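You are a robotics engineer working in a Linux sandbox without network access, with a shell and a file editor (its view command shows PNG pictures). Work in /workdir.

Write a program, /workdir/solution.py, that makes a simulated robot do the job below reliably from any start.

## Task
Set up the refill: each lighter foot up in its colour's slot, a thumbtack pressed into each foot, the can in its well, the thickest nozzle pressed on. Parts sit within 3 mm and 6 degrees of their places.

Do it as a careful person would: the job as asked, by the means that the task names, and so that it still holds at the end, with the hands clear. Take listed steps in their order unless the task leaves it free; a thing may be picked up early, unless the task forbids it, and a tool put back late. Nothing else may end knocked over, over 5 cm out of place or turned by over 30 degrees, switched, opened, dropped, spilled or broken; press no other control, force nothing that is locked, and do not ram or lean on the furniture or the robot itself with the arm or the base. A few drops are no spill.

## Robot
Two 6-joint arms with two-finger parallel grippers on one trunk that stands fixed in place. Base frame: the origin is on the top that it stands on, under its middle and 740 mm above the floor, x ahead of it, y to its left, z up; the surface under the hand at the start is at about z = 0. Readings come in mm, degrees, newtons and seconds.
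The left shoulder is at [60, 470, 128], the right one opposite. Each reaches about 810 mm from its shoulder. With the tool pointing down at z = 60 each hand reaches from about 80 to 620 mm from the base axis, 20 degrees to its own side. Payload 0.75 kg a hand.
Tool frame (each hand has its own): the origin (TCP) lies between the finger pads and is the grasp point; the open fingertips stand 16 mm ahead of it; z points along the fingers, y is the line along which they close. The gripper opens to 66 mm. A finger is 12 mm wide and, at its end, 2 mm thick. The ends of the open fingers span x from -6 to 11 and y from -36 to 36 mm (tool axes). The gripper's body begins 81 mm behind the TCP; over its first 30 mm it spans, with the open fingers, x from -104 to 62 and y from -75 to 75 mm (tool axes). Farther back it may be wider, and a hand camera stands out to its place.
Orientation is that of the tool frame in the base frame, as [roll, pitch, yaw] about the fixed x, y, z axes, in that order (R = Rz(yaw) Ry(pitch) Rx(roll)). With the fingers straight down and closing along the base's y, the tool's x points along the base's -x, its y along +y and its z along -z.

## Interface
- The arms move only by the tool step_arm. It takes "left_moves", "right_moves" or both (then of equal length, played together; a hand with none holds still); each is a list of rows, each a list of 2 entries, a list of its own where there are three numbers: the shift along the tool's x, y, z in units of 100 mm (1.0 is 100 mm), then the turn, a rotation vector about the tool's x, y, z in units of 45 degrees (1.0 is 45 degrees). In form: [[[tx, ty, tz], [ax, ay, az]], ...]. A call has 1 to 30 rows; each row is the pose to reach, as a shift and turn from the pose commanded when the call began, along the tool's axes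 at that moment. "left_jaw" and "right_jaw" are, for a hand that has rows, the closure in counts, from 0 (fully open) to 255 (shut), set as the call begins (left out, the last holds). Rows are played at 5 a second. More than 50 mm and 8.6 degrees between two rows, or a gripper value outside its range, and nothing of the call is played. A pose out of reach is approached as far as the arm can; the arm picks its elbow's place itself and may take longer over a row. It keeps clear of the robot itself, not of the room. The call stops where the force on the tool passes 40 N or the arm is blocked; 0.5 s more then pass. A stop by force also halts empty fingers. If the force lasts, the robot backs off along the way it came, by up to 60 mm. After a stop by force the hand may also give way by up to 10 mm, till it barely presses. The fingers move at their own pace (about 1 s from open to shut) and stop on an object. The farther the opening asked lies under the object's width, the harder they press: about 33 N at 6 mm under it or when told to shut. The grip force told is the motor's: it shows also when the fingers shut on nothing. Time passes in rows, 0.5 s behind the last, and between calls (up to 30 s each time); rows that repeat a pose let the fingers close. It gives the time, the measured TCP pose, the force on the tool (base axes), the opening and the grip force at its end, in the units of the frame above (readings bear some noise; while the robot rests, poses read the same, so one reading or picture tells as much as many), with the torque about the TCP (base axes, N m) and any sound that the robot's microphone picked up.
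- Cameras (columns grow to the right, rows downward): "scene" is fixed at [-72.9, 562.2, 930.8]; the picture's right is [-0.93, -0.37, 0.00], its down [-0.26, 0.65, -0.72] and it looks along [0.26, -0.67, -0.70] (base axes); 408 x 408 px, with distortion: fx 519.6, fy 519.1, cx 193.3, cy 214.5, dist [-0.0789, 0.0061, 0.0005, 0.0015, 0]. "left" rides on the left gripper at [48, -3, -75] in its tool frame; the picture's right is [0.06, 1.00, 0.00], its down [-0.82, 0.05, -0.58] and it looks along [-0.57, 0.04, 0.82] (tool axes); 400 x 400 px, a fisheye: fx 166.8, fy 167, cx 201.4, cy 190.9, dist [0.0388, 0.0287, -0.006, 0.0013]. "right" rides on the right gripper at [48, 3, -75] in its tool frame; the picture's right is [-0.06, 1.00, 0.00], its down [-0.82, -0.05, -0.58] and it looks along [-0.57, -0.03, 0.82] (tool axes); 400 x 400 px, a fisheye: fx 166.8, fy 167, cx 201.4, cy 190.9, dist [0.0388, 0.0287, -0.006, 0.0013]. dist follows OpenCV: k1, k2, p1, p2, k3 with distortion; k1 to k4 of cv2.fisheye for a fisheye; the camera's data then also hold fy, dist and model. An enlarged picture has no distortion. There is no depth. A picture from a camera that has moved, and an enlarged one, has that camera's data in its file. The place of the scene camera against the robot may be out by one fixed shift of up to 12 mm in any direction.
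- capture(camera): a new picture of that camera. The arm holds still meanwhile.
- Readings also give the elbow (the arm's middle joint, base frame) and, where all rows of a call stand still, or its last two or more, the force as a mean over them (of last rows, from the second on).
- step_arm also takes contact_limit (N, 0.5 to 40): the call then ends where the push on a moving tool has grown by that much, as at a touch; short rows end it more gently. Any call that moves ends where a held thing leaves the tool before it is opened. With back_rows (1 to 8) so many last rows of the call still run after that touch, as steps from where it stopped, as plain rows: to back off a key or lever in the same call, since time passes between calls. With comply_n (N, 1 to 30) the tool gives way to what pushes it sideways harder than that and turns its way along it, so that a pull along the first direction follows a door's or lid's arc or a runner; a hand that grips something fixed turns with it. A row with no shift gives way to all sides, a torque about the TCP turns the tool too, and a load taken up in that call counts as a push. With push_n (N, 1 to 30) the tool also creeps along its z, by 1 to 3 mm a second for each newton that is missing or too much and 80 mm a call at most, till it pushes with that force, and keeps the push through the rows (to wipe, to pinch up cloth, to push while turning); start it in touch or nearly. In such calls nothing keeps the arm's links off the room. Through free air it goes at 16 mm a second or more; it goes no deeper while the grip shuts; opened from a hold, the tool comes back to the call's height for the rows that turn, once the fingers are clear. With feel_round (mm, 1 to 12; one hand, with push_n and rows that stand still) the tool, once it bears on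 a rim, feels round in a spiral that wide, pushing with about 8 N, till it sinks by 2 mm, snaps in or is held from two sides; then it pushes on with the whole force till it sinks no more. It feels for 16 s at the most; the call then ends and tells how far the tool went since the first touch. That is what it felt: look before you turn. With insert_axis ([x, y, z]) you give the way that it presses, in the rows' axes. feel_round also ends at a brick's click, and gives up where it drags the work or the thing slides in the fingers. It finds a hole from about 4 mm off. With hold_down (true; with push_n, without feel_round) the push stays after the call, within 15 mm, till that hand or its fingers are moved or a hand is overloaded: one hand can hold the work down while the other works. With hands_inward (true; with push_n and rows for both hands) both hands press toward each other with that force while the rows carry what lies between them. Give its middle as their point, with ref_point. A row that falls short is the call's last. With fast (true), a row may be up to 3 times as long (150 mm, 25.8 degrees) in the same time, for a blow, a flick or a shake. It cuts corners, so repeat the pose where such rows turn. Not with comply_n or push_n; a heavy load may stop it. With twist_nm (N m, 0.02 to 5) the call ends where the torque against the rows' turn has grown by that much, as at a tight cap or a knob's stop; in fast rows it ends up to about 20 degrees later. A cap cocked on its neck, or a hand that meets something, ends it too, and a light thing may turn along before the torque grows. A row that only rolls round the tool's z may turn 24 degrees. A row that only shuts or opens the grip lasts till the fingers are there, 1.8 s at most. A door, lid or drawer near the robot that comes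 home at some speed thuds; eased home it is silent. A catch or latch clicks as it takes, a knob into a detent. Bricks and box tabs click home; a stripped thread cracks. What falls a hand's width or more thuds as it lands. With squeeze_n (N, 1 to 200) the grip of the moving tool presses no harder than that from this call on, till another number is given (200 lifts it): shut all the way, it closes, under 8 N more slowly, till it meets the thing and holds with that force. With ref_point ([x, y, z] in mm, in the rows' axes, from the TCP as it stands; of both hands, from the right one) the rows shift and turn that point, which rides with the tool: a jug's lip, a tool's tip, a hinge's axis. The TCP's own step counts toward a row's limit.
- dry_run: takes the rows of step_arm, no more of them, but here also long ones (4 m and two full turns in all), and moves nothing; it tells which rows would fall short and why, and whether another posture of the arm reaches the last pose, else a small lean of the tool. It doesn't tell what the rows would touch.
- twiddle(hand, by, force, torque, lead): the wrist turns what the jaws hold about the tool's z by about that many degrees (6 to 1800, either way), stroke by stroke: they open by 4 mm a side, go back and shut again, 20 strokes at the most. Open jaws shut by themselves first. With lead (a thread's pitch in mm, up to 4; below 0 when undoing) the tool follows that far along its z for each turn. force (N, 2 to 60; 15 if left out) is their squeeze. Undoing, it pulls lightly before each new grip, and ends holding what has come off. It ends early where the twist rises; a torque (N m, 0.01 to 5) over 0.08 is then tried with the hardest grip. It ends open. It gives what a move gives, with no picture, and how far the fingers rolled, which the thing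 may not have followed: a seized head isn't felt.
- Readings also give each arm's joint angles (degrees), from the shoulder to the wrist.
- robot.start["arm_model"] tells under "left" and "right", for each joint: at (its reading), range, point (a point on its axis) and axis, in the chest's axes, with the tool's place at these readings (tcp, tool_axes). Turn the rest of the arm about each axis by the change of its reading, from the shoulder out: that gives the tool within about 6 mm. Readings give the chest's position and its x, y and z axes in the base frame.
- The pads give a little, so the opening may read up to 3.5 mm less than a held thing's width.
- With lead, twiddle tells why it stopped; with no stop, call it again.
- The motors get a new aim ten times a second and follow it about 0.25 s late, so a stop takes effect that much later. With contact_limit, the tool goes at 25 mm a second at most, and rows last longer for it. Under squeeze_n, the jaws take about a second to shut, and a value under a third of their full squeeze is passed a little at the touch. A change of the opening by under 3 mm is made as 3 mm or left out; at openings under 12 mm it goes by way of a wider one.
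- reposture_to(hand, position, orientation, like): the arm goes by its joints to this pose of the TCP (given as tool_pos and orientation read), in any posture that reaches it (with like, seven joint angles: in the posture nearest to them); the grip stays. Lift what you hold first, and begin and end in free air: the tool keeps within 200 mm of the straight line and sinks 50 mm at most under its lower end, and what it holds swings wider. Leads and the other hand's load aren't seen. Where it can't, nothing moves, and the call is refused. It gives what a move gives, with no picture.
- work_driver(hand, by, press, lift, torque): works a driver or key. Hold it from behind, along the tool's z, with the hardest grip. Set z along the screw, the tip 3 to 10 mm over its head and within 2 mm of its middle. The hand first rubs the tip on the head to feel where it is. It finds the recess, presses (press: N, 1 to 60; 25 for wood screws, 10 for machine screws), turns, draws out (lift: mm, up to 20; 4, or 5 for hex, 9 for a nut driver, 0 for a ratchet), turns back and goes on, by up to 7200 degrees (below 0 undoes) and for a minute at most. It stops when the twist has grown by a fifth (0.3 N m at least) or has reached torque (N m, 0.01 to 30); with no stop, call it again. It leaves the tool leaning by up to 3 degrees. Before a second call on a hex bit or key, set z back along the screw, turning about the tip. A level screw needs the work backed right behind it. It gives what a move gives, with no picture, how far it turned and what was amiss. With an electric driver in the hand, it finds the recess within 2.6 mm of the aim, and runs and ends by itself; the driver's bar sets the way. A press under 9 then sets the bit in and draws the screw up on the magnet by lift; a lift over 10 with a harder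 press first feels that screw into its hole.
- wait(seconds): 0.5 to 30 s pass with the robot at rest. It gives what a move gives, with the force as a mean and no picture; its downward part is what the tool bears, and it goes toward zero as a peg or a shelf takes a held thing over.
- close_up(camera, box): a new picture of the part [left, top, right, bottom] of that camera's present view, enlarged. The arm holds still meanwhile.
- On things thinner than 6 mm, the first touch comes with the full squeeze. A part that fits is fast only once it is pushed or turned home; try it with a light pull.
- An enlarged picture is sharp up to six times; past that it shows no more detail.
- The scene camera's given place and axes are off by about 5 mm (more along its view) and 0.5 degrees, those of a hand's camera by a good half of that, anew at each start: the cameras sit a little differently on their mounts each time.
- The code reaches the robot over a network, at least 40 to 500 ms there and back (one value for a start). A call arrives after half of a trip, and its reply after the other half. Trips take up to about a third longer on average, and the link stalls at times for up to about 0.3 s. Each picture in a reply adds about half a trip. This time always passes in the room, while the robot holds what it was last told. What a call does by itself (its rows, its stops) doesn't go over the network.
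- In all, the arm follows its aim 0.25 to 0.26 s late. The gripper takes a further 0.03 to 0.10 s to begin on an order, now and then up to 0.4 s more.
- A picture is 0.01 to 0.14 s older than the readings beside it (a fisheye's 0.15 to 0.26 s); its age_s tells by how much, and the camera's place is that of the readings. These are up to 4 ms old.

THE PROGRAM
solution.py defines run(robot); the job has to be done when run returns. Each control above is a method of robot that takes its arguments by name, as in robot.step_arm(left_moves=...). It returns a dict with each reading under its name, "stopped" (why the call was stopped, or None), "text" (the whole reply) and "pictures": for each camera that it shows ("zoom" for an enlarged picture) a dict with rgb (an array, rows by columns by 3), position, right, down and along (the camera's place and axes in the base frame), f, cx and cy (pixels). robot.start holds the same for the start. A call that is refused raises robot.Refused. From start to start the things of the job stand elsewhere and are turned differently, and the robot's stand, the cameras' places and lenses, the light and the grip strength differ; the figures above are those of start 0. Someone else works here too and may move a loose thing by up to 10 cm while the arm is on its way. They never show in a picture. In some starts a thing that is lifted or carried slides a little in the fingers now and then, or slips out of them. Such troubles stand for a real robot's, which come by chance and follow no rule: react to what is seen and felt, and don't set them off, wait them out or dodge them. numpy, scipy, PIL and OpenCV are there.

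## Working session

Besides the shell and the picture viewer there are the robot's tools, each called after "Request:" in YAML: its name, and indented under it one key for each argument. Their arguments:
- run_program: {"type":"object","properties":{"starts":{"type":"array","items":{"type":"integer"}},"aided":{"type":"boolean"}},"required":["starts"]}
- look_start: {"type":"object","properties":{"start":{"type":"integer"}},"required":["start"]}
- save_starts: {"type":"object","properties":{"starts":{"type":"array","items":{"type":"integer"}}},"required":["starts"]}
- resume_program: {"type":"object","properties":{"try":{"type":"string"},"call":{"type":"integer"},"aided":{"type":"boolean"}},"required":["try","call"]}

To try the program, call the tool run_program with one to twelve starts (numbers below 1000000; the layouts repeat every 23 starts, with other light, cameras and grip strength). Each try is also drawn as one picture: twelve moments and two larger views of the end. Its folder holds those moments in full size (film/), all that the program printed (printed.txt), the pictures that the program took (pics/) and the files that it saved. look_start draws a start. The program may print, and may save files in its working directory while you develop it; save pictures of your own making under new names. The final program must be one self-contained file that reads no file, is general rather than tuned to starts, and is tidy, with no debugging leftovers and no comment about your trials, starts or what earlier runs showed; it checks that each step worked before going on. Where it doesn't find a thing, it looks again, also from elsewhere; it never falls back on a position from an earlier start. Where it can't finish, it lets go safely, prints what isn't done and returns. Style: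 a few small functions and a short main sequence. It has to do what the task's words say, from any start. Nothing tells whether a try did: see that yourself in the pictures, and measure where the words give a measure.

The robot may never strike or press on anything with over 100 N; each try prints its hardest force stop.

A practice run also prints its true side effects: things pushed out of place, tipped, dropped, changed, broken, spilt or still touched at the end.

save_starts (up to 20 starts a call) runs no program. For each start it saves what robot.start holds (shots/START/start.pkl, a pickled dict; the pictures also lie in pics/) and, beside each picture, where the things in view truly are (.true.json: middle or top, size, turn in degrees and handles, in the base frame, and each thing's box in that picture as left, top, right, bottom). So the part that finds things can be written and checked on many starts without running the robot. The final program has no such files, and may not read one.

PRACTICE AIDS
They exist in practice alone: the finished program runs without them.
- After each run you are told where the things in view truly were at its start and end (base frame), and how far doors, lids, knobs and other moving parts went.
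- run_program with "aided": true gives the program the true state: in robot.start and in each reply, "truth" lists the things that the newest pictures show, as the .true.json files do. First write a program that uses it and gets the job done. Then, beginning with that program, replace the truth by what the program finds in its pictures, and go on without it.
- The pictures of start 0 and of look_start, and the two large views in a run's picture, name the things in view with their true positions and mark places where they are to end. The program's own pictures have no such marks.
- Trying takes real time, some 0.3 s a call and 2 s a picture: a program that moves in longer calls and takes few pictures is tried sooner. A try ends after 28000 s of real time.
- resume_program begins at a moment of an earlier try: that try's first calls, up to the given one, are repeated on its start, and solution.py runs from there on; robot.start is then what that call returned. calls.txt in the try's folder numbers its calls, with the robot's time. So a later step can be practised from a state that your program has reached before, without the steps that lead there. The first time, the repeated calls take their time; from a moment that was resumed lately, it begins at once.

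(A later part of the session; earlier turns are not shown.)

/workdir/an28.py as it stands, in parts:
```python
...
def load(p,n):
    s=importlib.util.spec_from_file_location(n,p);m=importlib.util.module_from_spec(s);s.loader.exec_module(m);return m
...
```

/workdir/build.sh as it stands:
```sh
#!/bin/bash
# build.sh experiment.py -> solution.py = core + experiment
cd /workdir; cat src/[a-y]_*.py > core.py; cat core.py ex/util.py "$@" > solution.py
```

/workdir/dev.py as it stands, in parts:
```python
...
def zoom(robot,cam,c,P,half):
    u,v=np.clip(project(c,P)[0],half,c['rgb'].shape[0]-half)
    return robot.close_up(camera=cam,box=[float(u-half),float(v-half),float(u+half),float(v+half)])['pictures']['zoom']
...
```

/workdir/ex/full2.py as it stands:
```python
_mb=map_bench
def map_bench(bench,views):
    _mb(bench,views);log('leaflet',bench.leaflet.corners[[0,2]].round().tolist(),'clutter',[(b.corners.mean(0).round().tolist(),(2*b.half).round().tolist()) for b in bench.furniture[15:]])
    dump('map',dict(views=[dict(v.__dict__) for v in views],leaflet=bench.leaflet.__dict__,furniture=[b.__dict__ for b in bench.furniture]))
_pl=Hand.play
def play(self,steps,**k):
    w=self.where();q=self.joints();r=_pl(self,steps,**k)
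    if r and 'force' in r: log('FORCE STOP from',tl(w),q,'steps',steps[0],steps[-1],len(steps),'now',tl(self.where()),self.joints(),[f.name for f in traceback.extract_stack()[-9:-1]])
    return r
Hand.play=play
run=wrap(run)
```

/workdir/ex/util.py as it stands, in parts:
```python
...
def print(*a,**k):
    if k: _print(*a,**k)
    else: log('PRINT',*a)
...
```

Request:
run_program:
  starts: [104,105,106,107,108,109,110,112,113,114,115,116]

```text
start 104: the program ran to its end; ended at 2796 s after 1565 calls; force stops 0; side effects: none; picture: runs/062_start104/film.png
truly, at the start (base frame, mm): empty lighter middle [148.0, -308.0, 7.0], turned -32.0 degrees; empty lighter middle [328.0, -376.0, 7.0], turned -8.0 degrees; empty lighter middle [412.0, -407.0, 7.0], turned -21.0 degrees; small gas can middle [310.0, 42.0, 70.0], turned -66.0 degrees; thumbtack middle [224.0, 49.0, 4.0], turned 73.0 degrees; thumbtack middle [127.0, -165.0, 4.0], turned -104.0 degrees; thumbtack middle [149.0, -209.0, 4.0], turned 153.0 degrees; thick adapter nozzle middle [186.0, -208.0, 6.0], turned 15.0 degrees; sooty jet middle [295.0, 165.0, 21.0], turned -90.0 degrees; new jet middle [255.0, 165.0, 21.0], turned -90.0 degrees; middling adapter nozzle middle [245.0, -190.0, 20.0], turned -90.0 degrees; burner tube middle [335.0, 295.0, 104.0], turned -90.0 degrees; wind shield middle [335.0, 295.0, 109.0], turned -90.0 degrees; thin adapter nozzle middle [245.0, -270.0, 20.0], turned -90.0 degrees; bench burner middle [335.0, 295.0, 38.0], turned -90.0 degrees; refill leaflet middle [567.0, -207.0, 133.0], turned -88.0 degrees
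truly, at the end (base frame, mm): empty lighter middle [361.0, -124.0, 47.0], turned 91.0 degrees; empty lighter middle [361.0, -175.0, 47.0], turned 92.0 degrees; empty lighter middle [361.0, -75.0, 47.0], turned 90.0 degrees; small gas can middle [356.0, -240.0, 76.0], turned -27.0 degrees; thumbtack middle [361.0, -175.0, 89.0], turned -176.0 degrees; thumbtack middle [362.0, -75.0, 90.0], turned 17.0 degrees; thumbtack middle [361.0, -124.0, 89.0], turned 163.0 degrees; thick adapter nozzle middle [356.0, -240.0, 146.0], turned 18.0 degrees; burner tube middle [335.0, 295.0, 104.0], turned -90.0 degrees; wind shield middle [335.0, 295.0, 109.0], turned -90.0 degrees; scrap tray middle [265.0, 455.0, 9.0], turned -90.0 degrees; bench burner middle [335.0, 295.0, 38.0], turned -90.0 degrees; burner leaflet middle [614.0, 325.0, 133.0], turned -90.0 degrees; thin adapter nozzle middle [245.0, -270.0, 20.0], turned -90.0 degrees; middling adapter nozzle middle [245.0, -190.0, 20.0], turned -90.0 degrees; refill leaflet middle [567.0, -207.0, 133.0], turned -88.0 degrees
Trouble: the right hand has lost its hold.
The refill is set up.

start 105: the program ran to its end; ended at 2821 s after 1735 calls; force stops 0; side effects: none; picture: runs/062_start105/film.png
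truly, at the start (base frame, mm): empty lighter middle [170.0, -374.0, 7.0], turned -5.0 degrees; empty lighter middle [231.0, -419.0, 7.0], turned 0.0 degrees; empty lighter middle [337.0, -413.0, 7.0], turned -1.0 degrees; small gas can middle [238.0, -58.0, 70.0], turned -72.0 degrees; thumbtack middle [267.0, 42.0, 4.0], turned 177.0 degrees; burner tube middle [285.0, 295.0, 104.0], turned -90.0 degrees; wind shield middle [285.0, 295.0, 109.0], turned -90.0 degrees; burner leaflet middle [564.0, 325.0, 133.0], turned -90.0 degrees; scrap tray middle [215.0, 455.0, 9.0], turned -90.0 degrees; bench burner middle [285.0, 295.0, 38.0], turned -90.0 degrees; refill leaflet middle [478.0, -247.0, 133.0], turned -92.0 degrees; light switch rocker middle [686.0, -500.0, 453.0], turned to 7.0 degrees (shut -7.0, open 7.0); thin adapter nozzle middle [195.0, -270.0, 20.0], turned -90.0 degrees; sooty jet middle [245.0, 165.0, 21.0], turned -90.0 degrees; new jet middle [205.0, 165.0, 21.0], turned -90.0 degrees; middling adapter nozzle middle [195.0, -190.0, 20.0], turned -90.0 degrees
truly, at the end (base frame, mm): empty lighter middle [312.0, -125.0, 47.0], turned 91.0 degrees; empty lighter middle [312.0, -175.0, 47.0], turned 90.0 degrees; empty lighter middle [311.0, -75.0, 47.0], turned 90.0 degrees; small gas can middle [306.0, -240.0, 76.0], turned -70.0 degrees; thumbtack middle [311.0, -175.0, 90.0], turned 137.0 degrees; thumbtack middle [312.0, -125.0, 90.0], turned -136.0 degrees; thumbtack middle [312.0, -75.0, 89.0], turned -162.0 degrees; thick adapter nozzle middle [306.0, -240.0, 146.0], turned 109.0 degrees; burner tube middle [285.0, 295.0, 104.0], turned -90.0 degrees; wind shield middle [285.0, 295.0, 109.0], turned -90.0 degrees; burner leaflet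 middle [564.0, 325.0, 133.0], turned -90.0 degrees; bench burner middle [285.0, 295.0, 38.0], turned -90.0 degrees; scrap tray middle [215.0, 455.0, 9.0], turned -90.0 degrees; refill leaflet middle [478.0, -247.0, 133.0], turned -92.0 degrees; thin adapter nozzle middle [195.0, -270.0, 20.0], turned -90.0 degrees; middling adapter nozzle middle [195.0, -190.0, 20.0], turned -90.0 degrees
truly, parts that move: light switch rocker turns from -7 (shut) to 7 (open) degrees: 7 at the start, 7 to 7 on the way, 7 at the end
Trouble: the green thumbtack on the purple lighter isn't in the hand.
The refill is set up.

start 106: the program ran to its end; ended at 2688 s after 1385 calls; force stops 0; side effects: none; picture: runs/062_start106/film.png
truly, at the start (base frame, mm): empty lighter middle [169.0, -322.0, 7.0], turned 27.0 degrees; empty lighter middle [310.0, -354.0, 7.0], turned 5.0 degrees; empty lighter middle [363.0, -421.0, 7.0], turned 4.0 degrees; small gas can middle [177.0, -142.0, 70.0], turned -122.0 degrees; thumbtack middle [340.0, 16.0, 4.0], turned 32.0 degrees; thick adapter nozzle middle [193.0, -226.0, 6.0], turned 64.0 degrees; burner tube middle [335.0, 295.0, 104.0], turned -90.0 degrees; wind shield middle [335.0, 295.0, 109.0], turned -90.0 degrees; scrap tray middle [265.0, 455.0, 9.0], turned -90.0 degrees; bench burner middle [335.0, 295.0, 38.0], turned -90.0 degrees; thin adapter nozzle middle [245.0, -270.0, 20.0], turned -90.0 degrees; burner leaflet middle [614.0, 325.0, 133.0], turned -90.0 degrees; refill leaflet middle [531.0, -179.0, 133.0], turned -87.0 degrees; middling adapter nozzle middle [245.0, -190.0, 20.0], turned -90.0 degrees; sooty jet middle [295.0, 165.0, 21.0], turned -90.0 degrees; new jet middle [255.0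, 165.0, 21.0], turned -90.0 degrees
truly, at the end (base frame, mm): empty lighter middle [361.0, -125.0, 47.0], turned 93.0 degrees; empty lighter middle [361.0, -175.0, 47.0], turned 90.0 degrees; empty lighter middle [361.0, -75.0, 47.0], turned 90.0 degrees; small gas can middle [355.0, -240.0, 76.0], turned -122.0 degrees; thumbtack middle [361.0, -175.0, 90.0], turned 164.0 degrees; thumbtack middle [361.0, -75.0, 89.0], turned 166.0 degrees; thumbtack middle [361.0, -125.0, 90.0], turned 165.0 degrees; thick adapter nozzle middle [355.0, -240.0, 146.0], turned 68.0 degrees; burner tube middle [335.0, 295.0, 104.0], turned -90.0 degrees; wind shield middle [335.0, 295.0, 109.0], turned -90.0 degrees; scrap tray middle [265.0, 455.0, 9.0], turned -90.0 degrees; bench burner middle [335.0, 295.0, 38.0], turned -90.0 degrees; burner leaflet middle [614.0, 325.0, 133.0], turned -90.0 degrees; refill leaflet middle [531.0, -179.0, 133.0], turned -87.0 degrees; sooty jet middle [295.0, 165.0, 21.0], turned -90.0 degrees; new jet middle [255.0, 165.0, 21.0], turned -90.0 degrees
The refill is set up.

start 107: the program ran to its end; ended at 2365 s after 1378 calls; force stops 0; side effects: none; picture: runs/062_start107/film.png
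truly, at the start (base frame, mm): empty lighter middle [235.0, -390.0, 7.0], turned 40.0 degrees; empty lighter middle [331.0, -402.0, 7.0], turned -7.0 degrees; empty lighter middle [419.0, -368.0, 7.0], turned 6.0 degrees; small gas can middle [307.0, 53.0, 70.0], turned 158.0 degrees; thumbtack middle [209.0, 15.0, 4.0], turned -129.0 degrees; burner tube middle [335.0, 295.0, 104.0], turned -90.0 degrees; wind shield middle [335.0, 295.0, 109.0], turned -90.0 degrees; scrap tray middle [265.0, 455.0, 9.0], turned -90.0 degrees; bench burner middle [335.0, 295.0, 38.0], turned -90.0 degrees; burner leaflet middle [614.0, 325.0, 133.0], turned -90.0 degrees; sooty jet middle [295.0, 165.0, 21.0], turned -90.0 degrees; new jet middle [255.0, 165.0, 21.0], turned -90.0 degrees; refill leaflet middle [589.0, -152.0, 133.0], turned -80.0 degrees
truly, at the end (base frame, mm): empty lighter middle [361.0, -125.0, 47.0], turned 90.0 degrees; empty lighter middle [361.0, -175.0, 47.0], turned 91.0 degrees; empty lighter middle [361.0, -75.0, 47.0], turned 90.0 degrees; small gas can middle [356.0, -240.0, 76.0], turned 156.0 degrees; thumbtack middle [361.0, -175.0, 90.0], turned -73.0 degrees; thumbtack middle [361.0, -125.0, 89.0], turned 166.0 degrees; thumbtack middle [361.0, -75.0, 89.0], turned 166.0 degrees; thick adapter nozzle middle [356.0, -240.0, 146.0], turned -82.0 degrees; burner tube middle [335.0, 295.0, 104.0], turned -90.0 degrees; wind shield middle [335.0, 295.0, 109.0], turned -90.0 degrees; scrap tray middle [265.0, 455.0, 9.0], turned -90.0 degrees; bench burner middle [335.0, 295.0, 38.0], turned -90.0 degrees; burner leaflet middle [614.0, 325.0, 133.0], turned -90.0 degrees; sooty jet middle [295.0, 165.0, 21.0], turned -90.0 degrees; new jet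 middle [255.0, 165.0, 21.0], turned -90.0 degrees; refill leaflet middle [589.0, -152.0, 133.0], turned -80.0 degrees
truly, parts that move: light switch rocker turns from -7 (shut) to 7 (open) degrees: 7 at the start, 7 to 7 on the way, 7 at the end
The refill is set up.

start 108: the program ran to its end; ended at 3252 s after 1713 calls; force stops 0; side effects: none; picture: runs/062_start108/film.png
truly, at the start (base frame, mm): empty lighter middle [124.0, -293.0, 7.0], turned 2.0 degrees; empty lighter middle [184.0, -333.0, 7.0], turned 10.0 degrees; empty lighter middle [311.0, -345.0, 7.0], turned 33.0 degrees; small gas can middle [295.0, -203.0, 70.0], turned -35.0 degrees; thumbtack middle [423.0, -141.0, 4.0], turned -11.0 degrees; thumbtack middle [428.0, 22.0, 4.0], turned 152.0 degrees; thumbtack middle [193.0, 59.0, 4.0], turned 154.0 degrees; thick adapter nozzle middle [429.0, -314.0, 6.0], turned -46.0 degrees; burner tube middle [335.0, 295.0, 104.0], turned -90.0 degrees; wind shield middle [335.0, 295.0, 109.0], turned -90.0 degrees; thin adapter nozzle middle [245.0, -270.0, 20.0], turned -90.0 degrees; scrap tray middle [265.0, 455.0, 9.0], turned -90.0 degrees; bench burner middle [335.0, 295.0, 38.0], turned -90.0 degrees; middling adapter nozzle middle [245.0, -190.0, 20.0], turned -90.0 degrees; burner leaflet middle [614.0, 325.0, 133.0], turned -90.0 degrees; sooty jet middle [295.0, 165.0, 21.0], turned -90.0 degrees
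truly, at the end (base frame, mm): empty lighter middle [361.0, -125.0, 47.0], turned 92.0 degrees; empty lighter middle [361.0, -175.0, 47.0], turned 90.0 degrees; empty lighter middle [361.0, -75.0, 47.0], turned 90.0 degrees; small gas can middle [355.0, -240.0, 76.0], turned -27.0 degrees; thumbtack middle [361.0, -75.0, 89.0], turned 135.0 degrees; thumbtack middle [361.0, -175.0, 89.0], turned 110.0 degrees; thumbtack middle [361.0, -125.0, 89.0], turned 138.0 degrees; thick adapter nozzle middle [355.0, -240.0, 146.0], turned 13.0 degrees; burner tube middle [335.0, 295.0, 104.0], turned -90.0 degrees; wind shield middle [335.0, 295.0, 109.0], turned -90.0 degrees; scrap tray middle [265.0, 455.0, 9.0], turned -90.0 degrees; bench burner middle [335.0, 295.0, 38.0], turned -90.0 degrees; burner leaflet middle [614.0, 325.0, 133.0], turned -90.0 degrees; thin adapter nozzle middle [245.0, -270.0, 20.0], turned -90.0 degrees; middling adapter nozzle middle [245.0, -190.0, 20.0], turned -90.0 degrees; sooty jet middle [295.0, 165.0, 21.0], turned -90.0 degrees
Trouble: the green thumbtack on the red lighter isn't in its place.
The refill is set up.

start 109: the program ran to its end; ended at 3095 s after 1451 calls; force stops 0; side effects: none; picture: runs/062_start109/film.png
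truly, at the start (base frame, mm): empty lighter middle [129.0, -325.0, 7.0], turned 6.0 degrees; empty lighter middle [324.0, -453.0, 7.0], turned 22.0 degrees; empty lighter middle [392.0, -423.0, 7.0], turned -5.0 degrees; small gas can middle [292.0, -125.0, 70.0], turned -140.0 degrees; scrap tray middle [265.0, 405.0, 9.0], turned -90.0 degrees; burner tube middle [335.0, 245.0, 104.0], turned -90.0 degrees; wind shield middle [335.0, 245.0, 109.0], turned -90.0 degrees; bench burner middle [335.0, 245.0, 38.0], turned -90.0 degrees; burner leaflet middle [614.0, 275.0, 133.0], turned -90.0 degrees; refill leaflet middle [556.0, -320.0, 133.0], turned -81.0 degrees; sooty jet middle [295.0, 115.0, 21.0], turned -90.0 degrees; new jet middle [255.0, 115.0, 21.0], turned -90.0 degrees
truly, at the end (base frame, mm): empty lighter middle [361.0, -175.0, 47.0], turned 90.0 degrees; empty lighter middle [361.0, -225.0, 47.0], turned 91.0 degrees; empty lighter middle [361.0, -125.0, 47.0], turned 90.0 degrees; small gas can middle [356.0, -290.0, 76.0], turned -134.0 degrees; thumbtack middle [361.0, -125.0, 89.0], turned 166.0 degrees; thumbtack middle [361.0, -175.0, 89.0], turned 134.0 degrees; thumbtack middle [361.0, -225.0, 89.0], turned -129.0 degrees; thick adapter nozzle middle [356.0, -290.0, 146.0], turned -128.0 degrees; burner tube middle [335.0, 245.0, 104.0], turned -90.0 degrees; wind shield middle [335.0, 245.0, 109.0], turned -90.0 degrees; scrap tray middle [265.0, 405.0, 9.0], turned -90.0 degrees; bench burner middle [335.0, 245.0, 38.0], turned -90.0 degrees; burner leaflet middle [614.0, 275.0, 133.0], turned -90.0 degrees; refill leaflet middle [556.0, -320.0, 133.0], turned -81.0 degrees; sooty jet middle [295.0, 115.0, 21.0], turned -90.0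 degrees; new jet middle [255.0, 115.0, 21.0], turned -90.0 degrees
truly, parts that move: light switch rocker turns from -7 (shut) to 7 (open) degrees: 7 at the start, 7 to 7 on the way, 7 at the end
The refill is set up.

start 110: the program ran to its end; ended at 3735 s after 1850 calls; force stops 0; side effects: none; picture: runs/062_start110/film.png
truly, at the start (base frame, mm): empty lighter middle [194.0, -371.0, 7.0], turned 13.0 degrees; empty lighter middle [324.0, -368.0, 7.0], turned 10.0 degrees; empty lighter middle [456.0, -391.0, 7.0], turned 0.0 degrees; small gas can middle [177.0, -208.0, 70.0], turned -146.0 degrees; thumbtack middle [136.0, -61.0, 4.0], turned -156.0 degrees; thumbtack middle [464.0, -204.0, 4.0], turned -5.0 degrees; thick adapter nozzle middle [435.0, -186.0, 3.0], turned -57.0 degrees; burner tube middle [335.0, 295.0, 104.0], turned -90.0 degrees; wind shield middle [335.0, 295.0, 109.0], turned -90.0 degrees; scrap tray middle [265.0, 455.0, 9.0], turned -90.0 degrees; bench burner middle [335.0, 295.0, 38.0], turned -90.0 degrees; burner leaflet middle [614.0, 325.0, 133.0], turned -90.0 degrees; middling adapter nozzle middle [245.0, -190.0, 20.0], turned -90.0 degrees; refill leaflet middle [611.0, -225.0, 133.0], turned -87.0 degrees; sooty jet middle [295.0, 165.0, 21.0], turned -90.0 degrees; new jet middle [255.0, 165.0, 21.0], turned -90.0 degrees
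truly, at the end (base frame, mm): empty lighter middle [361.0, -125.0, 47.0], turned 90.0 degrees; empty lighter middle [361.0, -175.0, 47.0], turned 90.0 degrees; empty lighter middle [361.0, -75.0, 47.0], turned 90.0 degrees; small gas can middle [356.0, -240.0, 76.0], turned -146.0 degrees; thumbtack middle [361.0, -175.0, 90.0], turned 165.0 degrees; thumbtack middle [361.0, -125.0, 89.0], turned -169.0 degrees; thumbtack middle [361.0, -75.0, 89.0], turned -178.0 degrees; thick adapter nozzle middle [356.0, -240.0, 146.0], turned -146.0 degrees; burner tube middle [335.0, 295.0, 104.0], turned -90.0 degrees; wind shield middle [335.0, 295.0, 109.0], turned -90.0 degrees; scrap tray middle [265.0, 455.0, 9.0], turned -90.0 degrees; bench burner middle [335.0, 295.0, 38.0], turned -90.0 degrees; burner leaflet middle [614.0, 325.0, 133.0], turned -90.0 degrees; middling adapter nozzle middle [245.0, -190.0, 20.0], turned -90.0 degrees; sooty jet middle [295.0, 165.0, 21.0], turned -90.0 degrees; refill leaflet middle [611.0, -225.0, 133.0], turned -87.0 degrees
truly, parts that move: light switch rocker turns from -7 (shut) to 7 (open) degrees: 7 at the start, 7 to 7 on the way, 7 at the end
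Trouble: the black nozzle on the blue can doesn't go in.
The refill is set up.

start 112: the program ran to its end; ended at 2438 s after 1517 calls; force stops 0; side effects: none; picture: runs/062_start112/film.png
truly, at the start (base frame, mm): empty lighter middle [204.0, -395.0, 7.0], turned 2.0 degrees; empty lighter middle [437.0, -413.0, 7.0], turned -4.0 degrees; empty lighter middle [281.0, -415.0, 7.0], turned 19.0 degrees; small gas can middle [308.0, -78.0, 70.0], turned -101.0 degrees; thumbtack middle [354.0, -10.0, 4.0], turned 7.0 degrees; thumbtack middle [292.0, -275.0, 4.0], turned -178.0 degrees; thumbtack middle [423.0, -175.0, 4.0], turned -23.0 degrees; thick adapter nozzle middle [243.0, -519.0, 6.0], turned 149.0 degrees; burner tube middle [335.0, 245.0, 104.0], turned -90.0 degrees; wind shield middle [335.0, 245.0, 109.0], turned -90.0 degrees; scrap tray middle [265.0, 405.0, 9.0], turned -90.0 degrees; refill leaflet middle [576.0, -323.0, 133.0], turned -89.0 degrees; thin adapter nozzle middle [245.0, -320.0, 20.0], turned -90.0 degrees; bench burner middle [335.0, 245.0, 38.0], turned -90.0 degrees; burner leaflet middle [614.0, 275.0, 133.0], turned -90.0 degrees; middling adapter nozzle middle [245.0, -240.0, 20.0], turned -90.0 degrees
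truly, at the end (base frame, mm): empty lighter middle [361.0, -174.0, 47.0], turned 90.0 degrees; empty lighter middle [361.0, -225.0, 47.0], turned 90.0 degrees; empty lighter middle [361.0, -125.0, 47.0], turned 90.0 degrees; small gas can middle [355.0, -290.0, 76.0], turned -99.0 degrees; thumbtack middle [361.0, -225.0, 90.0], turned -164.0 degrees; thumbtack middle [361.0, -174.0, 89.0], turned -165.0 degrees; thumbtack middle [361.0, -125.0, 89.0], turned 165.0 degrees; thick adapter nozzle middle [355.0, -290.0, 146.0], turned 171.0 degrees; burner tube middle [335.0, 245.0, 104.0], turned -90.0 degrees; wind shield middle [335.0, 245.0, 109.0], turned -90.0 degrees; scrap tray middle [265.0, 405.0, 9.0], turned -90.0 degrees; bench burner middle [335.0, 245.0, 38.0], turned -90.0 degrees; burner leaflet middle [614.0, 275.0, 133.0], turned -90.0 degrees; refill leaflet middle [576.0, -323.0, 133.0], turned -89.0 degrees; sooty jet middle [295.0, 115.0, 21.0], turned -90.0 degrees
The refill is set up.

start 113: the program ran to its end; ended at 3022 s after 1732 calls; force stops 0; side effects: none; picture: runs/062_start113/film.png
truly, at the start (base frame, mm): empty lighter middle [225.0, -383.0, 7.0], turned -14.0 degrees; empty lighter middle [314.0, -382.0, 7.0], turned 0.0 degrees; empty lighter middle [405.0, -376.0, 7.0], turned -2.0 degrees; small gas can middle [158.0, -124.0, 70.0], turned -87.0 degrees; thumbtack middle [329.0, -34.0, 4.0], turned 128.0 degrees; thumbtack middle [211.0, -246.0, 4.0], turned -105.0 degrees; thick adapter nozzle middle [344.0, 55.0, 3.0], turned -165.0 degrees; burner tube middle [335.0, 295.0, 104.0], turned -90.0 degrees; wind shield middle [335.0, 295.0, 109.0], turned -90.0 degrees; scrap tray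 middle [265.0, 455.0, 9.0], turned -90.0 degrees; bench burner middle [335.0, 295.0, 38.0], turned -90.0 degrees; burner leaflet middle [614.0, 325.0, 133.0], turned -90.0 degrees; middling adapter nozzle middle [245.0, -190.0, 20.0], turned -90.0 degrees; sooty jet middle [295.0, 165.0, 21.0], turned -90.0 degrees; new jet middle [255.0, 165.0, 21.0], turned -90.0 degrees; refill leaflet middle [619.0, -146.0, 133.0], turned -87.0 degrees
truly, at the end (base frame, mm): empty lighter middle [361.0, -125.0, 47.0], turned 90.0 degrees; empty lighter middle [361.0, -175.0, 47.0], turned 90.0 degrees; empty lighter middle [361.0, -75.0, 47.0], turned 90.0 degrees; small gas can middle [356.0, -240.0, 76.0], turned -89.0 degrees; thumbtack middle [362.0, -175.0, 89.0], turned -101.0 degrees; thumbtack middle [361.0, -125.0, 89.0], turned -153.0 degrees; thumbtack middle [361.0, -75.0, 89.0], turned 166.0 degrees; thick adapter nozzle middle [356.0, -240.0, 146.0], turned 54.0 degrees; burner tube middle [335.0, 295.0, 104.0], turned -90.0 degrees; wind shield middle [335.0, 295.0, 109.0], turned -90.0 degrees; scrap tray middle [265.0, 455.0, 9.0], turned -90.0 degrees; bench burner middle [335.0, 295.0, 38.0], turned -90.0 degrees; burner leaflet middle [614.0, 325.0, 133.0], turned -90.0 degrees; sooty jet middle [295.0, 165.0, 21.0], turned -90.0 degrees; new jet middle [255.0, 165.0, 21.0], turned -90.0 degrees; light switch rocker middle [736.0, -500.0, 453.0], turned to 7.0 degrees (shut -7.0, open 7.0)
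truly, parts that move: light switch rocker turns from -7 (shut) to 7 (open) degrees: 7 at the start, 7 to 7 on the way, 7 at the end
Trouble: the black nozzle on the blue can doesn't go in.
The refill is set up.

start 114: the program ran to its end; ended at 2539 s after 1527 calls; force stops 1, the hardest at 42 N; side effects: none; picture: runs/062_start114/film.png
truly, at the start (base frame, mm): empty lighter middle [168.0, -337.0, 7.0], turned 4.0 degrees; empty lighter middle [321.0, -383.0, 7.0], turned -12.0 degrees; empty lighter middle [383.0, -403.0, 7.0], turned 12.0 degrees; small gas can middle [260.0, 27.0, 70.0], turned -24.0 degrees; thumbtack middle [311.0, -215.0, 4.0], turned -177.0 degrees; thumbtack middle [399.0, 77.0, 4.0], turned -95.0 degrees; burner tube middle [335.0, 295.0, 104.0], turned -90.0 degrees; wind shield middle [335.0, 295.0, 109.0], turned -90.0 degrees; scrap tray middle [265.0, 455.0, 9.0], turned -90.0 degrees; bench burner middle [335.0, 295.0, 38.0], turned -90.0 degrees; burner leaflet middle [614.0, 325.0, 133.0], turned -90.0 degrees; middling adapter nozzle middle [245.0, -190.0, 20.0], turned -90.0 degrees; refill leaflet middle [584.0, -149.0, 133.0], turned -79.0 degrees; sooty jet middle [295.0, 165.0, 21.0], turned -90.0 degrees; new jet middle [255.0, 165.0, 21.0], turned -90.0 degrees
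truly, at the end (base frame, mm): empty lighter middle [361.0, -125.0, 47.0], turned 92.0 degrees; empty lighter middle [361.0, -175.0, 47.0], turned 91.0 degrees; empty lighter middle [361.0, -74.0, 47.0], turned 92.0 degrees; small gas can middle [356.0, -240.0, 76.0], turned -32.0 degrees; thumbtack middle [361.0, -175.0, 89.0], turned 173.0 degrees; thumbtack middle [361.0, -125.0, 89.0], turned 162.0 degrees; thumbtack middle [361.0, -74.0, 89.0], turned 164.0 degrees; thick adapter nozzle middle [356.0, -240.0, 146.0], turned -33.0 degrees; burner tube middle [335.0, 295.0, 104.0], turned -90.0 degrees; wind shield middle [335.0, 295.0, 109.0], turned -90.0 degrees; scrap tray middle [265.0, 455.0, 9.0], turned -90.0 degrees; bench burner middle [335.0, 295.0, 38.0], turned -90.0 degrees; burner leaflet middle [614.0, 325.0, 133.0], turned -90.0 degrees; middling adapter nozzle middle [245.0, -190.0, 20.0], turned -90.0 degrees; sooty jet middle [295.0, 165.0, 21.0], turned -90.0 degrees; new jet middle [255.0, 165.0, 21.0], turned -90.0 degrees
truly, parts that move: light switch rocker turns from -7 (shut) to 7 (open) degrees: 7 at the start, 7 to 7 on the way, 7 at the end
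Trouble: the right arm was stopped: stopped in row 9 (left hand): the force on the tool passed its limit at 42 N (the readings are from after the stop) (hand on the other arm); the commanded pose is now the measured one.
Trouble: the right arm was stopped: stopped in row 5 (right hand): the arm was blocked (hand on the other arm); the commanded pose is now the measured one.
Trouble: the right arm was stopped: stopped in row 5 (right hand): the arm was blocked (hand on the other arm); the commanded pose is now the measured one.
Trouble: the right arm was stopped: stopped in row 3 (right hand): the arm was blocked (hand on the other arm); the commanded pose is now the measured one.
The refill is set up.

start 115: the program ran to its end; ended at 2737 s after 1581 calls; force stops 0; side effects: none; picture: runs/062_start115/film.png
truly, at the start (base frame, mm): empty lighter middle [218.0, -355.0, 7.0], turned 16.0 degrees; empty lighter middle [330.0, -376.0, 7.0], turned -4.0 degrees; empty lighter middle [400.0, -356.0, 7.0], turned 30.0 degrees; small gas can middle [280.0, -154.0, 70.0], turned 87.0 degrees; thumbtack middle [166.0, -63.0, 4.0], turned -92.0 degrees; thumbtack middle [171.0, 10.0, 4.0], turned -29.0 degrees; burner tube middle [335.0, 295.0, 104.0], turned -90.0 degrees; wind shield middle [335.0, 295.0, 109.0], turned -90.0 degrees; scrap tray middle [265.0, 455.0, 9.0], turned -90.0 degrees; bench burner middle [335.0, 295.0, 38.0], turned -90.0 degrees; burner leaflet middle [614.0, 325.0, 133.0], turned -90.0 degrees; sooty jet middle [295.0, 165.0, 21.0], turned -90.0 degrees; refill leaflet middle [552.0, -159.0, 133.0], turned -90.0 degrees; new jet middle [255.0, 165.0, 21.0], turned -90.0 degrees
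truly, at the end (base frame, mm): empty lighter middle [361.0, -125.0, 47.0], turned 90.0 degrees; empty lighter middle [361.0, -175.0, 47.0], turned 90.0 degrees; empty lighter middle [361.0, -74.0, 47.0], turned 90.0 degrees; small gas can middle [355.0, -239.0, 76.0], turned 88.0 degrees; thumbtack middle [361.0, -74.0, 89.0], turned -168.0 degrees; thumbtack middle [361.0, -175.0, 89.0], turned 177.0 degrees; thumbtack middle [361.0, -125.0, 89.0], turned -164.0 degrees; thick adapter nozzle middle [355.0, -239.0, 146.0], turned 179.0 degrees; burner tube middle [335.0, 295.0, 104.0], turned -90.0 degrees; wind shield middle [335.0, 295.0, 109.0], turned -90.0 degrees; scrap tray middle [265.0, 455.0, 9.0], turned -90.0 degrees; bench burner middle [335.0, 295.0, 38.0], turned -90.0 degrees; burner leaflet middle [614.0, 325.0, 133.0], turned -90.0 degrees; sooty jet middle [295.0, 165.0, 21.0], turned -90.0 degrees; refill leaflet middle [552.0, -159.0, 133.0], turned -90.0 degrees; new jet middle [255.0, 165.0, 21.0], turned -90.0 degrees
truly, parts that move: light switch rocker turns from -7 (shut) to 7 (open) degrees: 7 at the start, 7 to 7 on the way, 7 at the end
The refill is set up.

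start 116: the program ran to its end; ended at 2767 s after 1443 calls; force stops 1, the hardest at 42 N; side effects: none; picture: runs/062_start116/film.png
truly, at the start (base frame, mm): empty lighter middle [199.0, -361.0, 7.0], turned -25.0 degrees; empty lighter middle [286.0, -357.0, 7.0], turned -6.0 degrees; empty lighter middle [422.0, -429.0, 7.0], turned -3.0 degrees; small gas can middle [424.0, -152.0, 70.0], turned -13.0 degrees; thumbtack middle [266.0, -7.0, 4.0], turned -141.0 degrees; thumbtack middle [213.0, -46.0, 4.0], turned -86.0 degrees; thick adapter nozzle middle [280.0, -503.0, 6.0], turned 40.0 degrees; burner tube middle [335.0, 295.0, 104.0], turned -90.0 degrees; wind shield middle [335.0, 295.0, 109.0], turned -90.0 degrees; scrap tray middle [265.0, 455.0, 9.0], turned -90.0 degrees; bench burner middle [335.0, 295.0, 38.0], turned -90.0 degrees; burner leaflet middle [614.0, 325.0, 133.0], turned -90.0 degrees; middling adapter nozzle middle [245.0, -190.0, 20.0], turned -90.0 degrees; sooty jet middle [295.0, 165.0, 21.0], turned -90.0 degrees; new jet middle [255.0, 165.0, 21.0], turned -90.0 degrees; refill leaflet middle [613.0, -229.0, 133.0], turned -87.0 degrees
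truly, at the end (base frame, mm): empty lighter middle [361.0, -125.0, 47.0], turned 93.0 degrees; empty lighter middle [362.0, -175.0, 47.0], turned 90.0 degrees; empty lighter middle [361.0, -75.0, 47.0], turned 90.0 degrees; small gas can middle [355.0, -240.0, 76.0], turned -10.0 degrees; thumbtack middle [361.0, -75.0, 90.0], turned 167.0 degrees; thumbtack middle [361.0, -125.0, 89.0], turned 164.0 degrees; thumbtack middle [362.0, -175.0, 89.0], turned -139.0 degrees; thick adapter nozzle middle [355.0, -240.0, 146.0], turned 35.0 degrees; burner tube middle [335.0, 295.0, 104.0], turned -90.0 degrees; wind shield middle [335.0, 295.0, 109.0], turned -90.0 degrees; scrap tray middle [265.0, 455.0, 9.0], turned -90.0 degrees; bench burner middle [335.0, 295.0, 38.0], turned -90.0 degrees; burner leaflet middle [614.0, 325.0, 133.0], turned -90.0 degrees; middling adapter nozzle middle [245.0, -190.0, 20.0], turned -90.0 degrees; refill leaflet middle [613.0, -229.0, 133.0], turned -87.0 degrees; sooty jet middle [295.0, 165.0, 21.0], turned -90.0 degrees
Trouble: the right arm was stopped: stopped in row 3 (right hand): the force on the tool passed its limit at 42 N (the readings are from after the stop); the commanded pose is now the measured one.
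The refill is set up.
```

```bash
cd /workdir; ls runs/062_start114 | tr '\n' ' '; grep -n -v -E "s (step_arm|wait|close_up|dry_run)$" runs/062_start114/calls.txt | head -20 | cut -c1-200; echo; grep -n -v -E "s (step_arm|wait|close_up|dry_run)$" runs/062_start116/calls.txt | head | cut -c1-200; ls runs/062_start114/film
```

```text
calls.txt film film.png pics printed.txt solution.py 
00_0s.png
01_52s.png
02_135s.png
03_217s.png
04_349s.png
05_670s.png
06_825s.png
07_1127s.png
08_1394s.png
09_1716s.png
10_2345s.png
11_2539s.png
```

```bash
cd /workdir && ./build.sh ex/full2.py && tail -1 solution.py
```

```text
run=wrap(run)
```

Request:
run_program:
  starts: [114,116,110,113]

```text
start 114: the program ran to its end; ended at 2448 s after 1407 calls; force stops 0; side effects: none; picture: runs/063_start114/film.png
truly, at the start (base frame, mm): empty lighter middle [168.0, -337.0, 7.0], turned 4.0 degrees; empty lighter middle [321.0, -383.0, 7.0], turned -12.0 degrees; empty lighter middle [383.0, -403.0, 7.0], turned 12.0 degrees; small gas can middle [260.0, 27.0, 70.0], turned -24.0 degrees; thumbtack middle [311.0, -215.0, 4.0], turned -177.0 degrees; thumbtack middle [399.0, 77.0, 4.0], turned -95.0 degrees; burner tube middle [335.0, 295.0, 104.0], turned -90.0 degrees; wind shield middle [335.0, 295.0, 109.0], turned -90.0 degrees; scrap tray middle [265.0, 455.0, 9.0], turned -90.0 degrees; bench burner middle [335.0, 295.0, 38.0], turned -90.0 degrees; burner leaflet middle [614.0, 325.0, 133.0], turned -90.0 degrees; middling adapter nozzle middle [245.0, -190.0, 20.0], turned -90.0 degrees; refill leaflet middle [584.0, -149.0, 133.0], turned -79.0 degrees; sooty jet middle [295.0, 165.0, 21.0], turned -90.0 degrees; new jet middle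 [255.0, 165.0, 21.0], turned -90.0 degrees
truly, at the end (base frame, mm): empty lighter middle [361.0, -125.0, 47.0], turned 90.0 degrees; empty lighter middle [361.0, -175.0, 47.0], turned 90.0 degrees; empty lighter middle [361.0, -75.0, 47.0], turned 91.0 degrees; small gas can middle [356.0, -239.0, 76.0], turned -19.0 degrees; thumbtack middle [361.0, -125.0, 89.0], turned 162.0 degrees; thumbtack middle [361.0, -175.0, 89.0], turned 149.0 degrees; thumbtack middle [361.0, -76.0, 89.0], turned 147.0 degrees; thick adapter nozzle middle [356.0, -239.0, 146.0], turned -10.0 degrees; burner tube middle [335.0, 295.0, 104.0], turned -90.0 degrees; wind shield middle [335.0, 295.0, 109.0], turned -90.0 degrees; scrap tray middle [265.0, 455.0, 9.0], turned -90.0 degrees; bench burner middle [335.0, 295.0, 38.0], turned -90.0 degrees; burner leaflet middle [614.0, 325.0, 133.0], turned -90.0 degrees; sooty jet middle [295.0, 165.0, 21.0], turned -90.0 degrees; new jet middle [255.0, 165.0, 21.0], turned -90.0 degrees; refill leaflet middle [584.0, -149.0, 133.0], turned -79.0 degrees
truly, parts that move: light switch rocker turns from -7 (shut) to 7 (open) degrees: 7 at the start, 7 to 7 on the way, 7 at the end

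start 116: the program ran to its end; ended at 2694 s after 1382 calls; force stops 0; side effects: none; picture: runs/063_start116/film.png
truly, at the start (base frame, mm): empty lighter middle [199.0, -361.0, 7.0], turned -25.0 degrees; empty lighter middle [286.0, -357.0, 7.0], turned -6.0 degrees; empty lighter middle [422.0, -429.0, 7.0], turned -3.0 degrees; small gas can middle [424.0, -152.0, 70.0], turned -13.0 degrees; thumbtack middle [266.0, -7.0, 4.0], turned -141.0 degrees; thumbtack middle [213.0, -46.0, 4.0], turned -86.0 degrees; thick adapter nozzle middle [280.0, -503.0, 6.0], turned 40.0 degrees; burner tube middle [335.0, 295.0, 104.0], turned -90.0 degrees; wind shield middle [335.0, 295.0, 109.0], turned -90.0 degrees; scrap tray middle [265.0, 455.0, 9.0], turned -90.0 degrees; bench burner middle [335.0, 295.0, 38.0], turned -90.0 degrees; burner leaflet middle [614.0, 325.0, 133.0], turned -90.0 degrees; middling adapter nozzle middle [245.0, -190.0, 20.0], turned -90.0 degrees; sooty jet middle [295.0, 165.0, 21.0], turned -90.0 degrees; new jet middle [255.0, 165.0, 21.0], turned -90.0 degrees; refill leaflet middle [613.0, -229.0, 133.0], turned -87.0 degrees
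truly, at the end (base frame, mm): empty lighter middle [361.0, -125.0, 47.0], turned 90.0 degrees; empty lighter middle [361.0, -175.0, 47.0], turned 91.0 degrees; empty lighter middle [361.0, -76.0, 47.0], turned 91.0 degrees; small gas can middle [355.0, -240.0, 76.0], turned -62.0 degrees; thumbtack middle [361.0, -125.0, 89.0], turned 165.0 degrees; thumbtack middle [361.0, -75.0, 89.0], turned 142.0 degrees; thumbtack middle [361.0, -175.0, 89.0], turned -137.0 degrees; thick adapter nozzle middle [355.0, -240.0, 146.0], turned 31.0 degrees; burner tube middle [335.0, 295.0, 104.0], turned -90.0 degrees; wind shield middle [335.0, 295.0, 109.0], turned -90.0 degrees; scrap tray middle [265.0, 455.0, 9.0], turned -90.0 degrees; bench burner middle [335.0, 295.0, 38.0], turned -90.0 degrees; burner leaflet middle [614.0, 325.0, 133.0], turned -90.0 degrees; refill leaflet middle [613.0, -229.0, 133.0], turned -87.0 degrees; sooty jet middle [295.0, 165.0, 21.0], turned -90.0 degrees; new jet middle [255.0, 165.0, 21.0], turned -90.0 degrees

start 110: the program ran to its end; ended at 3147 s after 1635 calls; force stops 0; side effects: none; picture: runs/063_start110/film.png
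truly, at the start (base frame, mm): empty lighter middle [194.0, -371.0, 7.0], turned 13.0 degrees; empty lighter middle [324.0, -368.0, 7.0], turned 10.0 degrees; empty lighter middle [456.0, -391.0, 7.0], turned 0.0 degrees; small gas can middle [177.0, -208.0, 70.0], turned -146.0 degrees; thumbtack middle [136.0, -61.0, 4.0], turned -156.0 degrees; thumbtack middle [464.0, -204.0, 4.0], turned -5.0 degrees; thick adapter nozzle middle [435.0, -186.0, 3.0], turned -57.0 degrees; burner tube middle [335.0, 295.0, 104.0], turned -90.0 degrees; wind shield middle [335.0, 295.0, 109.0], turned -90.0 degrees; scrap tray middle [265.0, 455.0, 9.0], turned -90.0 degrees; bench burner middle [335.0, 295.0, 38.0], turned -90.0 degrees; burner leaflet middle [614.0, 325.0, 133.0], turned -90.0 degrees; middling adapter nozzle middle [245.0, -190.0, 20.0], turned -90.0 degrees; refill leaflet middle [611.0, -225.0, 133.0], turned -87.0 degrees; sooty jet middle [295.0, 165.0, 21.0], turned -90.0 degrees; new jet middle [255.0, 165.0, 21.0], turned -90.0 degrees
truly, at the end (base frame, mm): empty lighter middle [362.0, -125.0, 47.0], turned 90.0 degrees; empty lighter middle [361.0, -175.0, 47.0], turned 90.0 degrees; empty lighter middle [361.0, -75.0, 47.0], turned 90.0 degrees; small gas can middle [355.0, -240.0, 76.0], turned -150.0 degrees; thumbtack middle [361.0, -125.0, 90.0], turned -15.0 degrees; thumbtack middle [361.0, -175.0, 90.0], turned -107.0 degrees; thumbtack middle [361.0, -75.0, 89.0], turned 168.0 degrees; thick adapter nozzle middle [355.0, -240.0, 146.0], turned -105.0 degrees; burner tube middle [335.0, 295.0, 104.0], turned -90.0 degrees; wind shield middle [335.0, 295.0, 109.0], turned -90.0 degrees; scrap tray middle [265.0, 455.0, 9.0], turned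 -90.0 degrees; bench burner middle [335.0, 295.0, 38.0], turned -90.0 degrees; burner leaflet middle [614.0, 325.0, 133.0], turned -90.0 degrees; middling adapter nozzle middle [245.0, -190.0, 20.0], turned -90.0 degrees; sooty jet middle [295.0, 165.0, 21.0], turned -90.0 degrees; refill leaflet middle [611.0, -225.0, 133.0], turned -87.0 degrees
truly, parts that move: light switch rocker turns from -7 (shut) to 7 (open) degrees: 7 at the start, 7 to 7 on the way, 7 at the end

start 113: the program ran to its end; ended at 3150 s after 1830 calls; force stops 0; side effects: none; picture: runs/063_start113/film.png
truly, at the start (base frame, mm): empty lighter middle [225.0, -383.0, 7.0], turned -14.0 degrees; empty lighter middle [314.0, -382.0, 7.0], turned 0.0 degrees; empty lighter middle [405.0, -376.0, 7.0], turned -2.0 degrees; small gas can middle [158.0, -124.0, 70.0], turned -87.0 degrees; thumbtack middle [329.0, -34.0, 4.0], turned 128.0 degrees; thumbtack middle [211.0, -246.0, 4.0], turned -105.0 degrees; thick adapter nozzle middle [344.0, 55.0, 3.0], turned -165.0 degrees; burner tube middle [335.0, 295.0, 104.0], turned -90.0 degrees; wind shield middle [335.0, 295.0, 109.0], turned -90.0 degrees; scrap tray middle [265.0, 455.0, 9.0], turned -90.0 degrees; bench burner middle [335.0, 295.0, 38.0], turned -90.0 degrees; burner leaflet middle [614.0, 325.0, 133.0], turned -90.0 degrees; middling adapter nozzle middle [245.0, -190.0, 20.0], turned -90.0 degrees; sooty jet middle [295.0, 165.0, 21.0], turned -90.0 degrees; new jet middle [255.0, 165.0, 21.0], turned -90.0 degrees; refill leaflet middle [619.0, -146.0, 133.0], turned -87.0 degrees
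truly, at the end (base frame, mm): empty lighter middle [361.0, -125.0, 47.0], turned 91.0 degrees; empty lighter middle [361.0, -175.0, 47.0], turned 90.0 degrees; empty lighter middle [361.0, -75.0, 47.0], turned 92.0 degrees; small gas can middle [356.0, -240.0, 76.0], turned -86.0 degrees; thumbtack middle [361.0, -75.0, 90.0], turned 138.0 degrees; thumbtack middle [361.0, -125.0, 90.0], turned 44.0 degrees; thumbtack middle [361.0, -175.0, 89.0], turned -16.0 degrees; thick adapter nozzle middle [356.0, -240.0, 146.0], turned 103.0 degrees; burner tube middle [335.0, 295.0, 104.0], turned -90.0 degrees; wind shield middle [335.0, 295.0, 109.0], turned -90.0 degrees; scrap tray middle [265.0, 455.0, 9.0], turned -90.0 degrees; bench burner middle [335.0, 295.0, 38.0], turned -90.0 degrees; burner leaflet middle [614.0, 325.0, 133.0], turned -90.0 degrees; sooty jet middle [295.0, 165.0, 21.0], turned -90.0 degrees; new jet middle [255.0, 165.0, 21.0], turned -90.0 degrees; light switch rocker middle [736.0, -500.0, 453.0], turned to 7.0 degrees (shut -7.0, open 7.0)
truly, parts that move: light switch rocker turns from -7 (shut) to 7 (open) degrees: 7 at the start, 7 to 7 on the way, 7 at the end
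```

```bash
cd /workdir && cp core.py solution.py; for s in 114 116 110 113; do echo == $s; f=$(ls -d runs/*_start$s | tail -1)/log.txt; grep -E "PRINT|FORCE" $f | sed 's/  */ /g' | cut -c1-420; done
```

```text
== 114
2448 #1407 PRINT The refill is set up.
== 116
2694 #1382 PRINT The refill is set up.
== 110
1226 #662 PRINT Trouble: the green thumbtack on the purple lighter isn't in the hand.
3147 #1635 PRINT The refill is set up.
== 113
1056 #606 PRINT Trouble: the green thumbtack on the purple lighter isn't as it was.
1260 #713 PRINT Trouble: the green thumbtack on the purple lighter isn't in the hand.
1774 #1024 PRINT Trouble: the green thumbtack on the yellow lighter isn't in the hand.
3150 #1830 PRINT The refill is set up.
```

```bash
cd /workdir && cmp core.py solution.py; cat > an53.py <<'EOF'
import json,glob,os,sys,numpy as np
run=sys.argv[1];C=[l.split() for l in open(f'runs/{run}/calls.txt') if l[0].isdigit()];cu=[c for c in C if c[3]=='close_up']
fs=sorted(glob.glob(f'runs/{run}/pics/*zoom.json'),key=lambda p:int(os.path.basename(p).split('_')[0]))
print(len(cu),len(fs));o=[]
for c,f in list(zip(cu,fs))[int(sys.argv[2]):int(sys.argv[3])]:
    j=json.load(open(f));p=np.array(j['position'])-(355,-165,0)
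    o.append('%s:%.0fs%s(%d,%d,%d)'%(c[0],float(c[1]),{'left':'L','right':'R'}.get(j.get('camera') or j.get('of'),''),*p))
print(' '.join(o))
EOF
python an53.py 062_start114 20 200; cat $(ls runs/062_start114/pics/*zoom.json | head -1) | cut -c1-400
```

```text
189 189
70:139s(71,285,243) 78:154s(1,-70,312) 82:159s(55,-250,312) 86:164s(-97,-247,313) 90:171s(-126,-113,246) 94:177s(-248,-88,311) 98:182s(-93,-88,314) 102:186s(57,-89,314) 106:192s(56,71,314) 110:196s(-95,72,315) 114:202s(-248,72,317) 120:214s(-247,231,315) 124:219s(-92,232,311) 128:227s(54,235,320) 132:233s(-97,336,325) 136:238s(-92,282,299) 142:252s(-96,329,319) 146:257s(-95,281,300) 155:279s(-87,206,303) 190:331s(-47,-48,175) 202:367s(-154,-55,108) 242:426s(-31,-217,216) 247:434s(-54,-313,170) 269:479s(-93,-3,129) 270:479s(4,190,184) 274:493s(-95,-1,119) 275:493s(4,190,183) 302:526s(3,-5,245) 303:526s(6,191,185) 332:586s(6,-4,245) 333:586s(5,188,179) 343:605s(-187,-169,212) 356:617s(-195,-64,157) 387:660s(-61,-201,217) 392:665s(-62,-294,170) 412:706s(-93,52,130) 413:706s(6,238,190) 416:712s(-96,46,119) 417:712s(6,239,189) 446:746s(4,43,246) 447:746s(5,241,181) 471:802s(5,44,244) 472:802s(6,239,188) 481:820s(29,-236,211) 486:828s(47,-333,171) 509:874s(-91,98,130) 510:874s(3,289,187) 515:889s(-93,98,120) 516:889s(2,290,185) 534:915s(4,93,244) 535:916s(6,291,186) 565:985s(6,95,235) 566:985s(6,288,188) 575:1003s(0,-281,171) 581:1013s(-59,-334,134) 610:1073s(-98,0,132) 611:1073s(5,188,186) 612:1073s(-98,0,132) 613:1073s(5,188,186) 617:1085s(-93,-1,137) 618:1085s(5,188,186) 627:1093s(-92,-1,127) 628:1093s(5,188,185) 642:1110s(-102,-3,221) 643:1110s(6,193,186) 683:1191s(-104,-4,214) 684:1191s(6,190,185) 694:1209s(38,-161,173) 699:1218s(25,-240,138) 719:1265s(-98,48,128) 720:1266s(4,240,188) 721:1266s(-98,48,128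) 722:1266s(4,240,188) 728:1286s(-99,47,117) 729:1286s(4,240,185) 741:1297s(-99,47,106) 742:1297s(4,240,184) 759:1317s(-102,45,221) 760:1317s(6,241,186) 800:1398s(-103,45,216) 801:1399s(5,238,190) 809:1413s(41,241,177) 822:1454s(74,228,153) 864:1523s(-19,205,185) 873:1545s(-97,204,138) 896:1593s(-97,97,131) 897:1593s(3,291,184) 898:1594s(-97,97,131) 899:1594s(3,291,184) 903:1605s(-94,97,133) 904:1605s(3,291,182) 917:1617s(-95,98,123) 918:1617s(2,291,181) 936:1638s(-102,95,217) 937:1638s(5,291,182) 981:1719s(-102,95,212) 982:1719s(6,290,188) 994:1742s(-432,-12,293) 998:1746s(-339,-13,299) 1003:1750s(-301,-11,314) 1022:1794s(-44,-68,236) 1023:1794s(0,126,204) 1029:1814s(-46,-67,222) 1030:1814s(0,124,204) 1053:1841s(-109,-70,252) 1054:1841s(0,125,201) 1083:1904s(-109,-70,253) 1084:1904s(0,125,207) 1095:1929s(14,-161,171) 1104:1944s(18,-153,149) 1140:1995s(-59,-159,174) 1145:2000s(-30,-214,132) 1172:2058s(-106,-65,170) 1173:2059s(-1,125,240) 1174:2059s(-106,-65,170) 1175:2059s(-1,125,240) 1180:2078s(-109,-66,162) 1181:2078s(-1,124,239) 1190:2086s(-108,-66,153) 1191:2086s(-1,124,238) 1203:2102s(-108,-69,270) 1204:2102s(0,126,235) 1245:2176s(-109,-68,266) 1246:2176s(0,127,241) 1255:2188s(4,-3,241) 1256:2188s(5,191,186) 1257:2188s(4,-3,241) 1266:2198s(5,44,242) 1267:2198s(7,243,188) 1268:2198s(5,44,242) 1292:2255s(5,44,246) 1293:2255s(5,238,190) 1294:2255s(5,44,246) 1303:2266s(4,97,242) 1304:2266s(5,291,184) 1305:2266s(4,97,242) 1314:2278s(-104,-3,213) 1315:2279s(5,190,189) 1324:2288s(-102,46,214) 1325:2288s(6,244,187) 1334:2298s(-104,95,213) 1335:2298s(5,291,183) 1344:2310s(-108,-70,252) 1345:2310s(-1,125,207) 1354:2320s(-105,-69,268) 1355:2320s(0,128,244) 1377:2348s(-103,95,213) 1378:2348s(6,292,183) 1434:2430s(-103,94,214) 1435:2430s(4,290,183) 1444:2442s(3,-6,249) 1445:2442s(6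,190,184) 1446:2442s(3,-6,249) 1455:2452s(6,44,244) 1456:2452s(5,241,185) 1457:2452s(6,44,244) 1466:2463s(3,95,237) 1467:2463s(6,291,186) 1468:2463s(3,95,237) 1477:2476s(-103,-5,213) 1478:2476s(7,190,189) 1487:2486s(-103,46,214) 1488:2486s(6,242,184) 1497:2496s(-102,96,214) 1498:2496s(6,292,185) 1507:2508s(-106,-70,253) 1508:2508s(0,125,205) 1517:2517s(-105,-69,267) 1518:2518s(0,126,241)
{"position": [294.6, -172.0, 318.3], "right": [0.0605, 0.9981, -0.0163], "down": [0.9017, -0.0476, 0.4296], "along": [0.4279, -0.0407, -0.9029], "f": 264.8, "cx": 187.8, "cy": 369.8, "age_s": 0.231}
```

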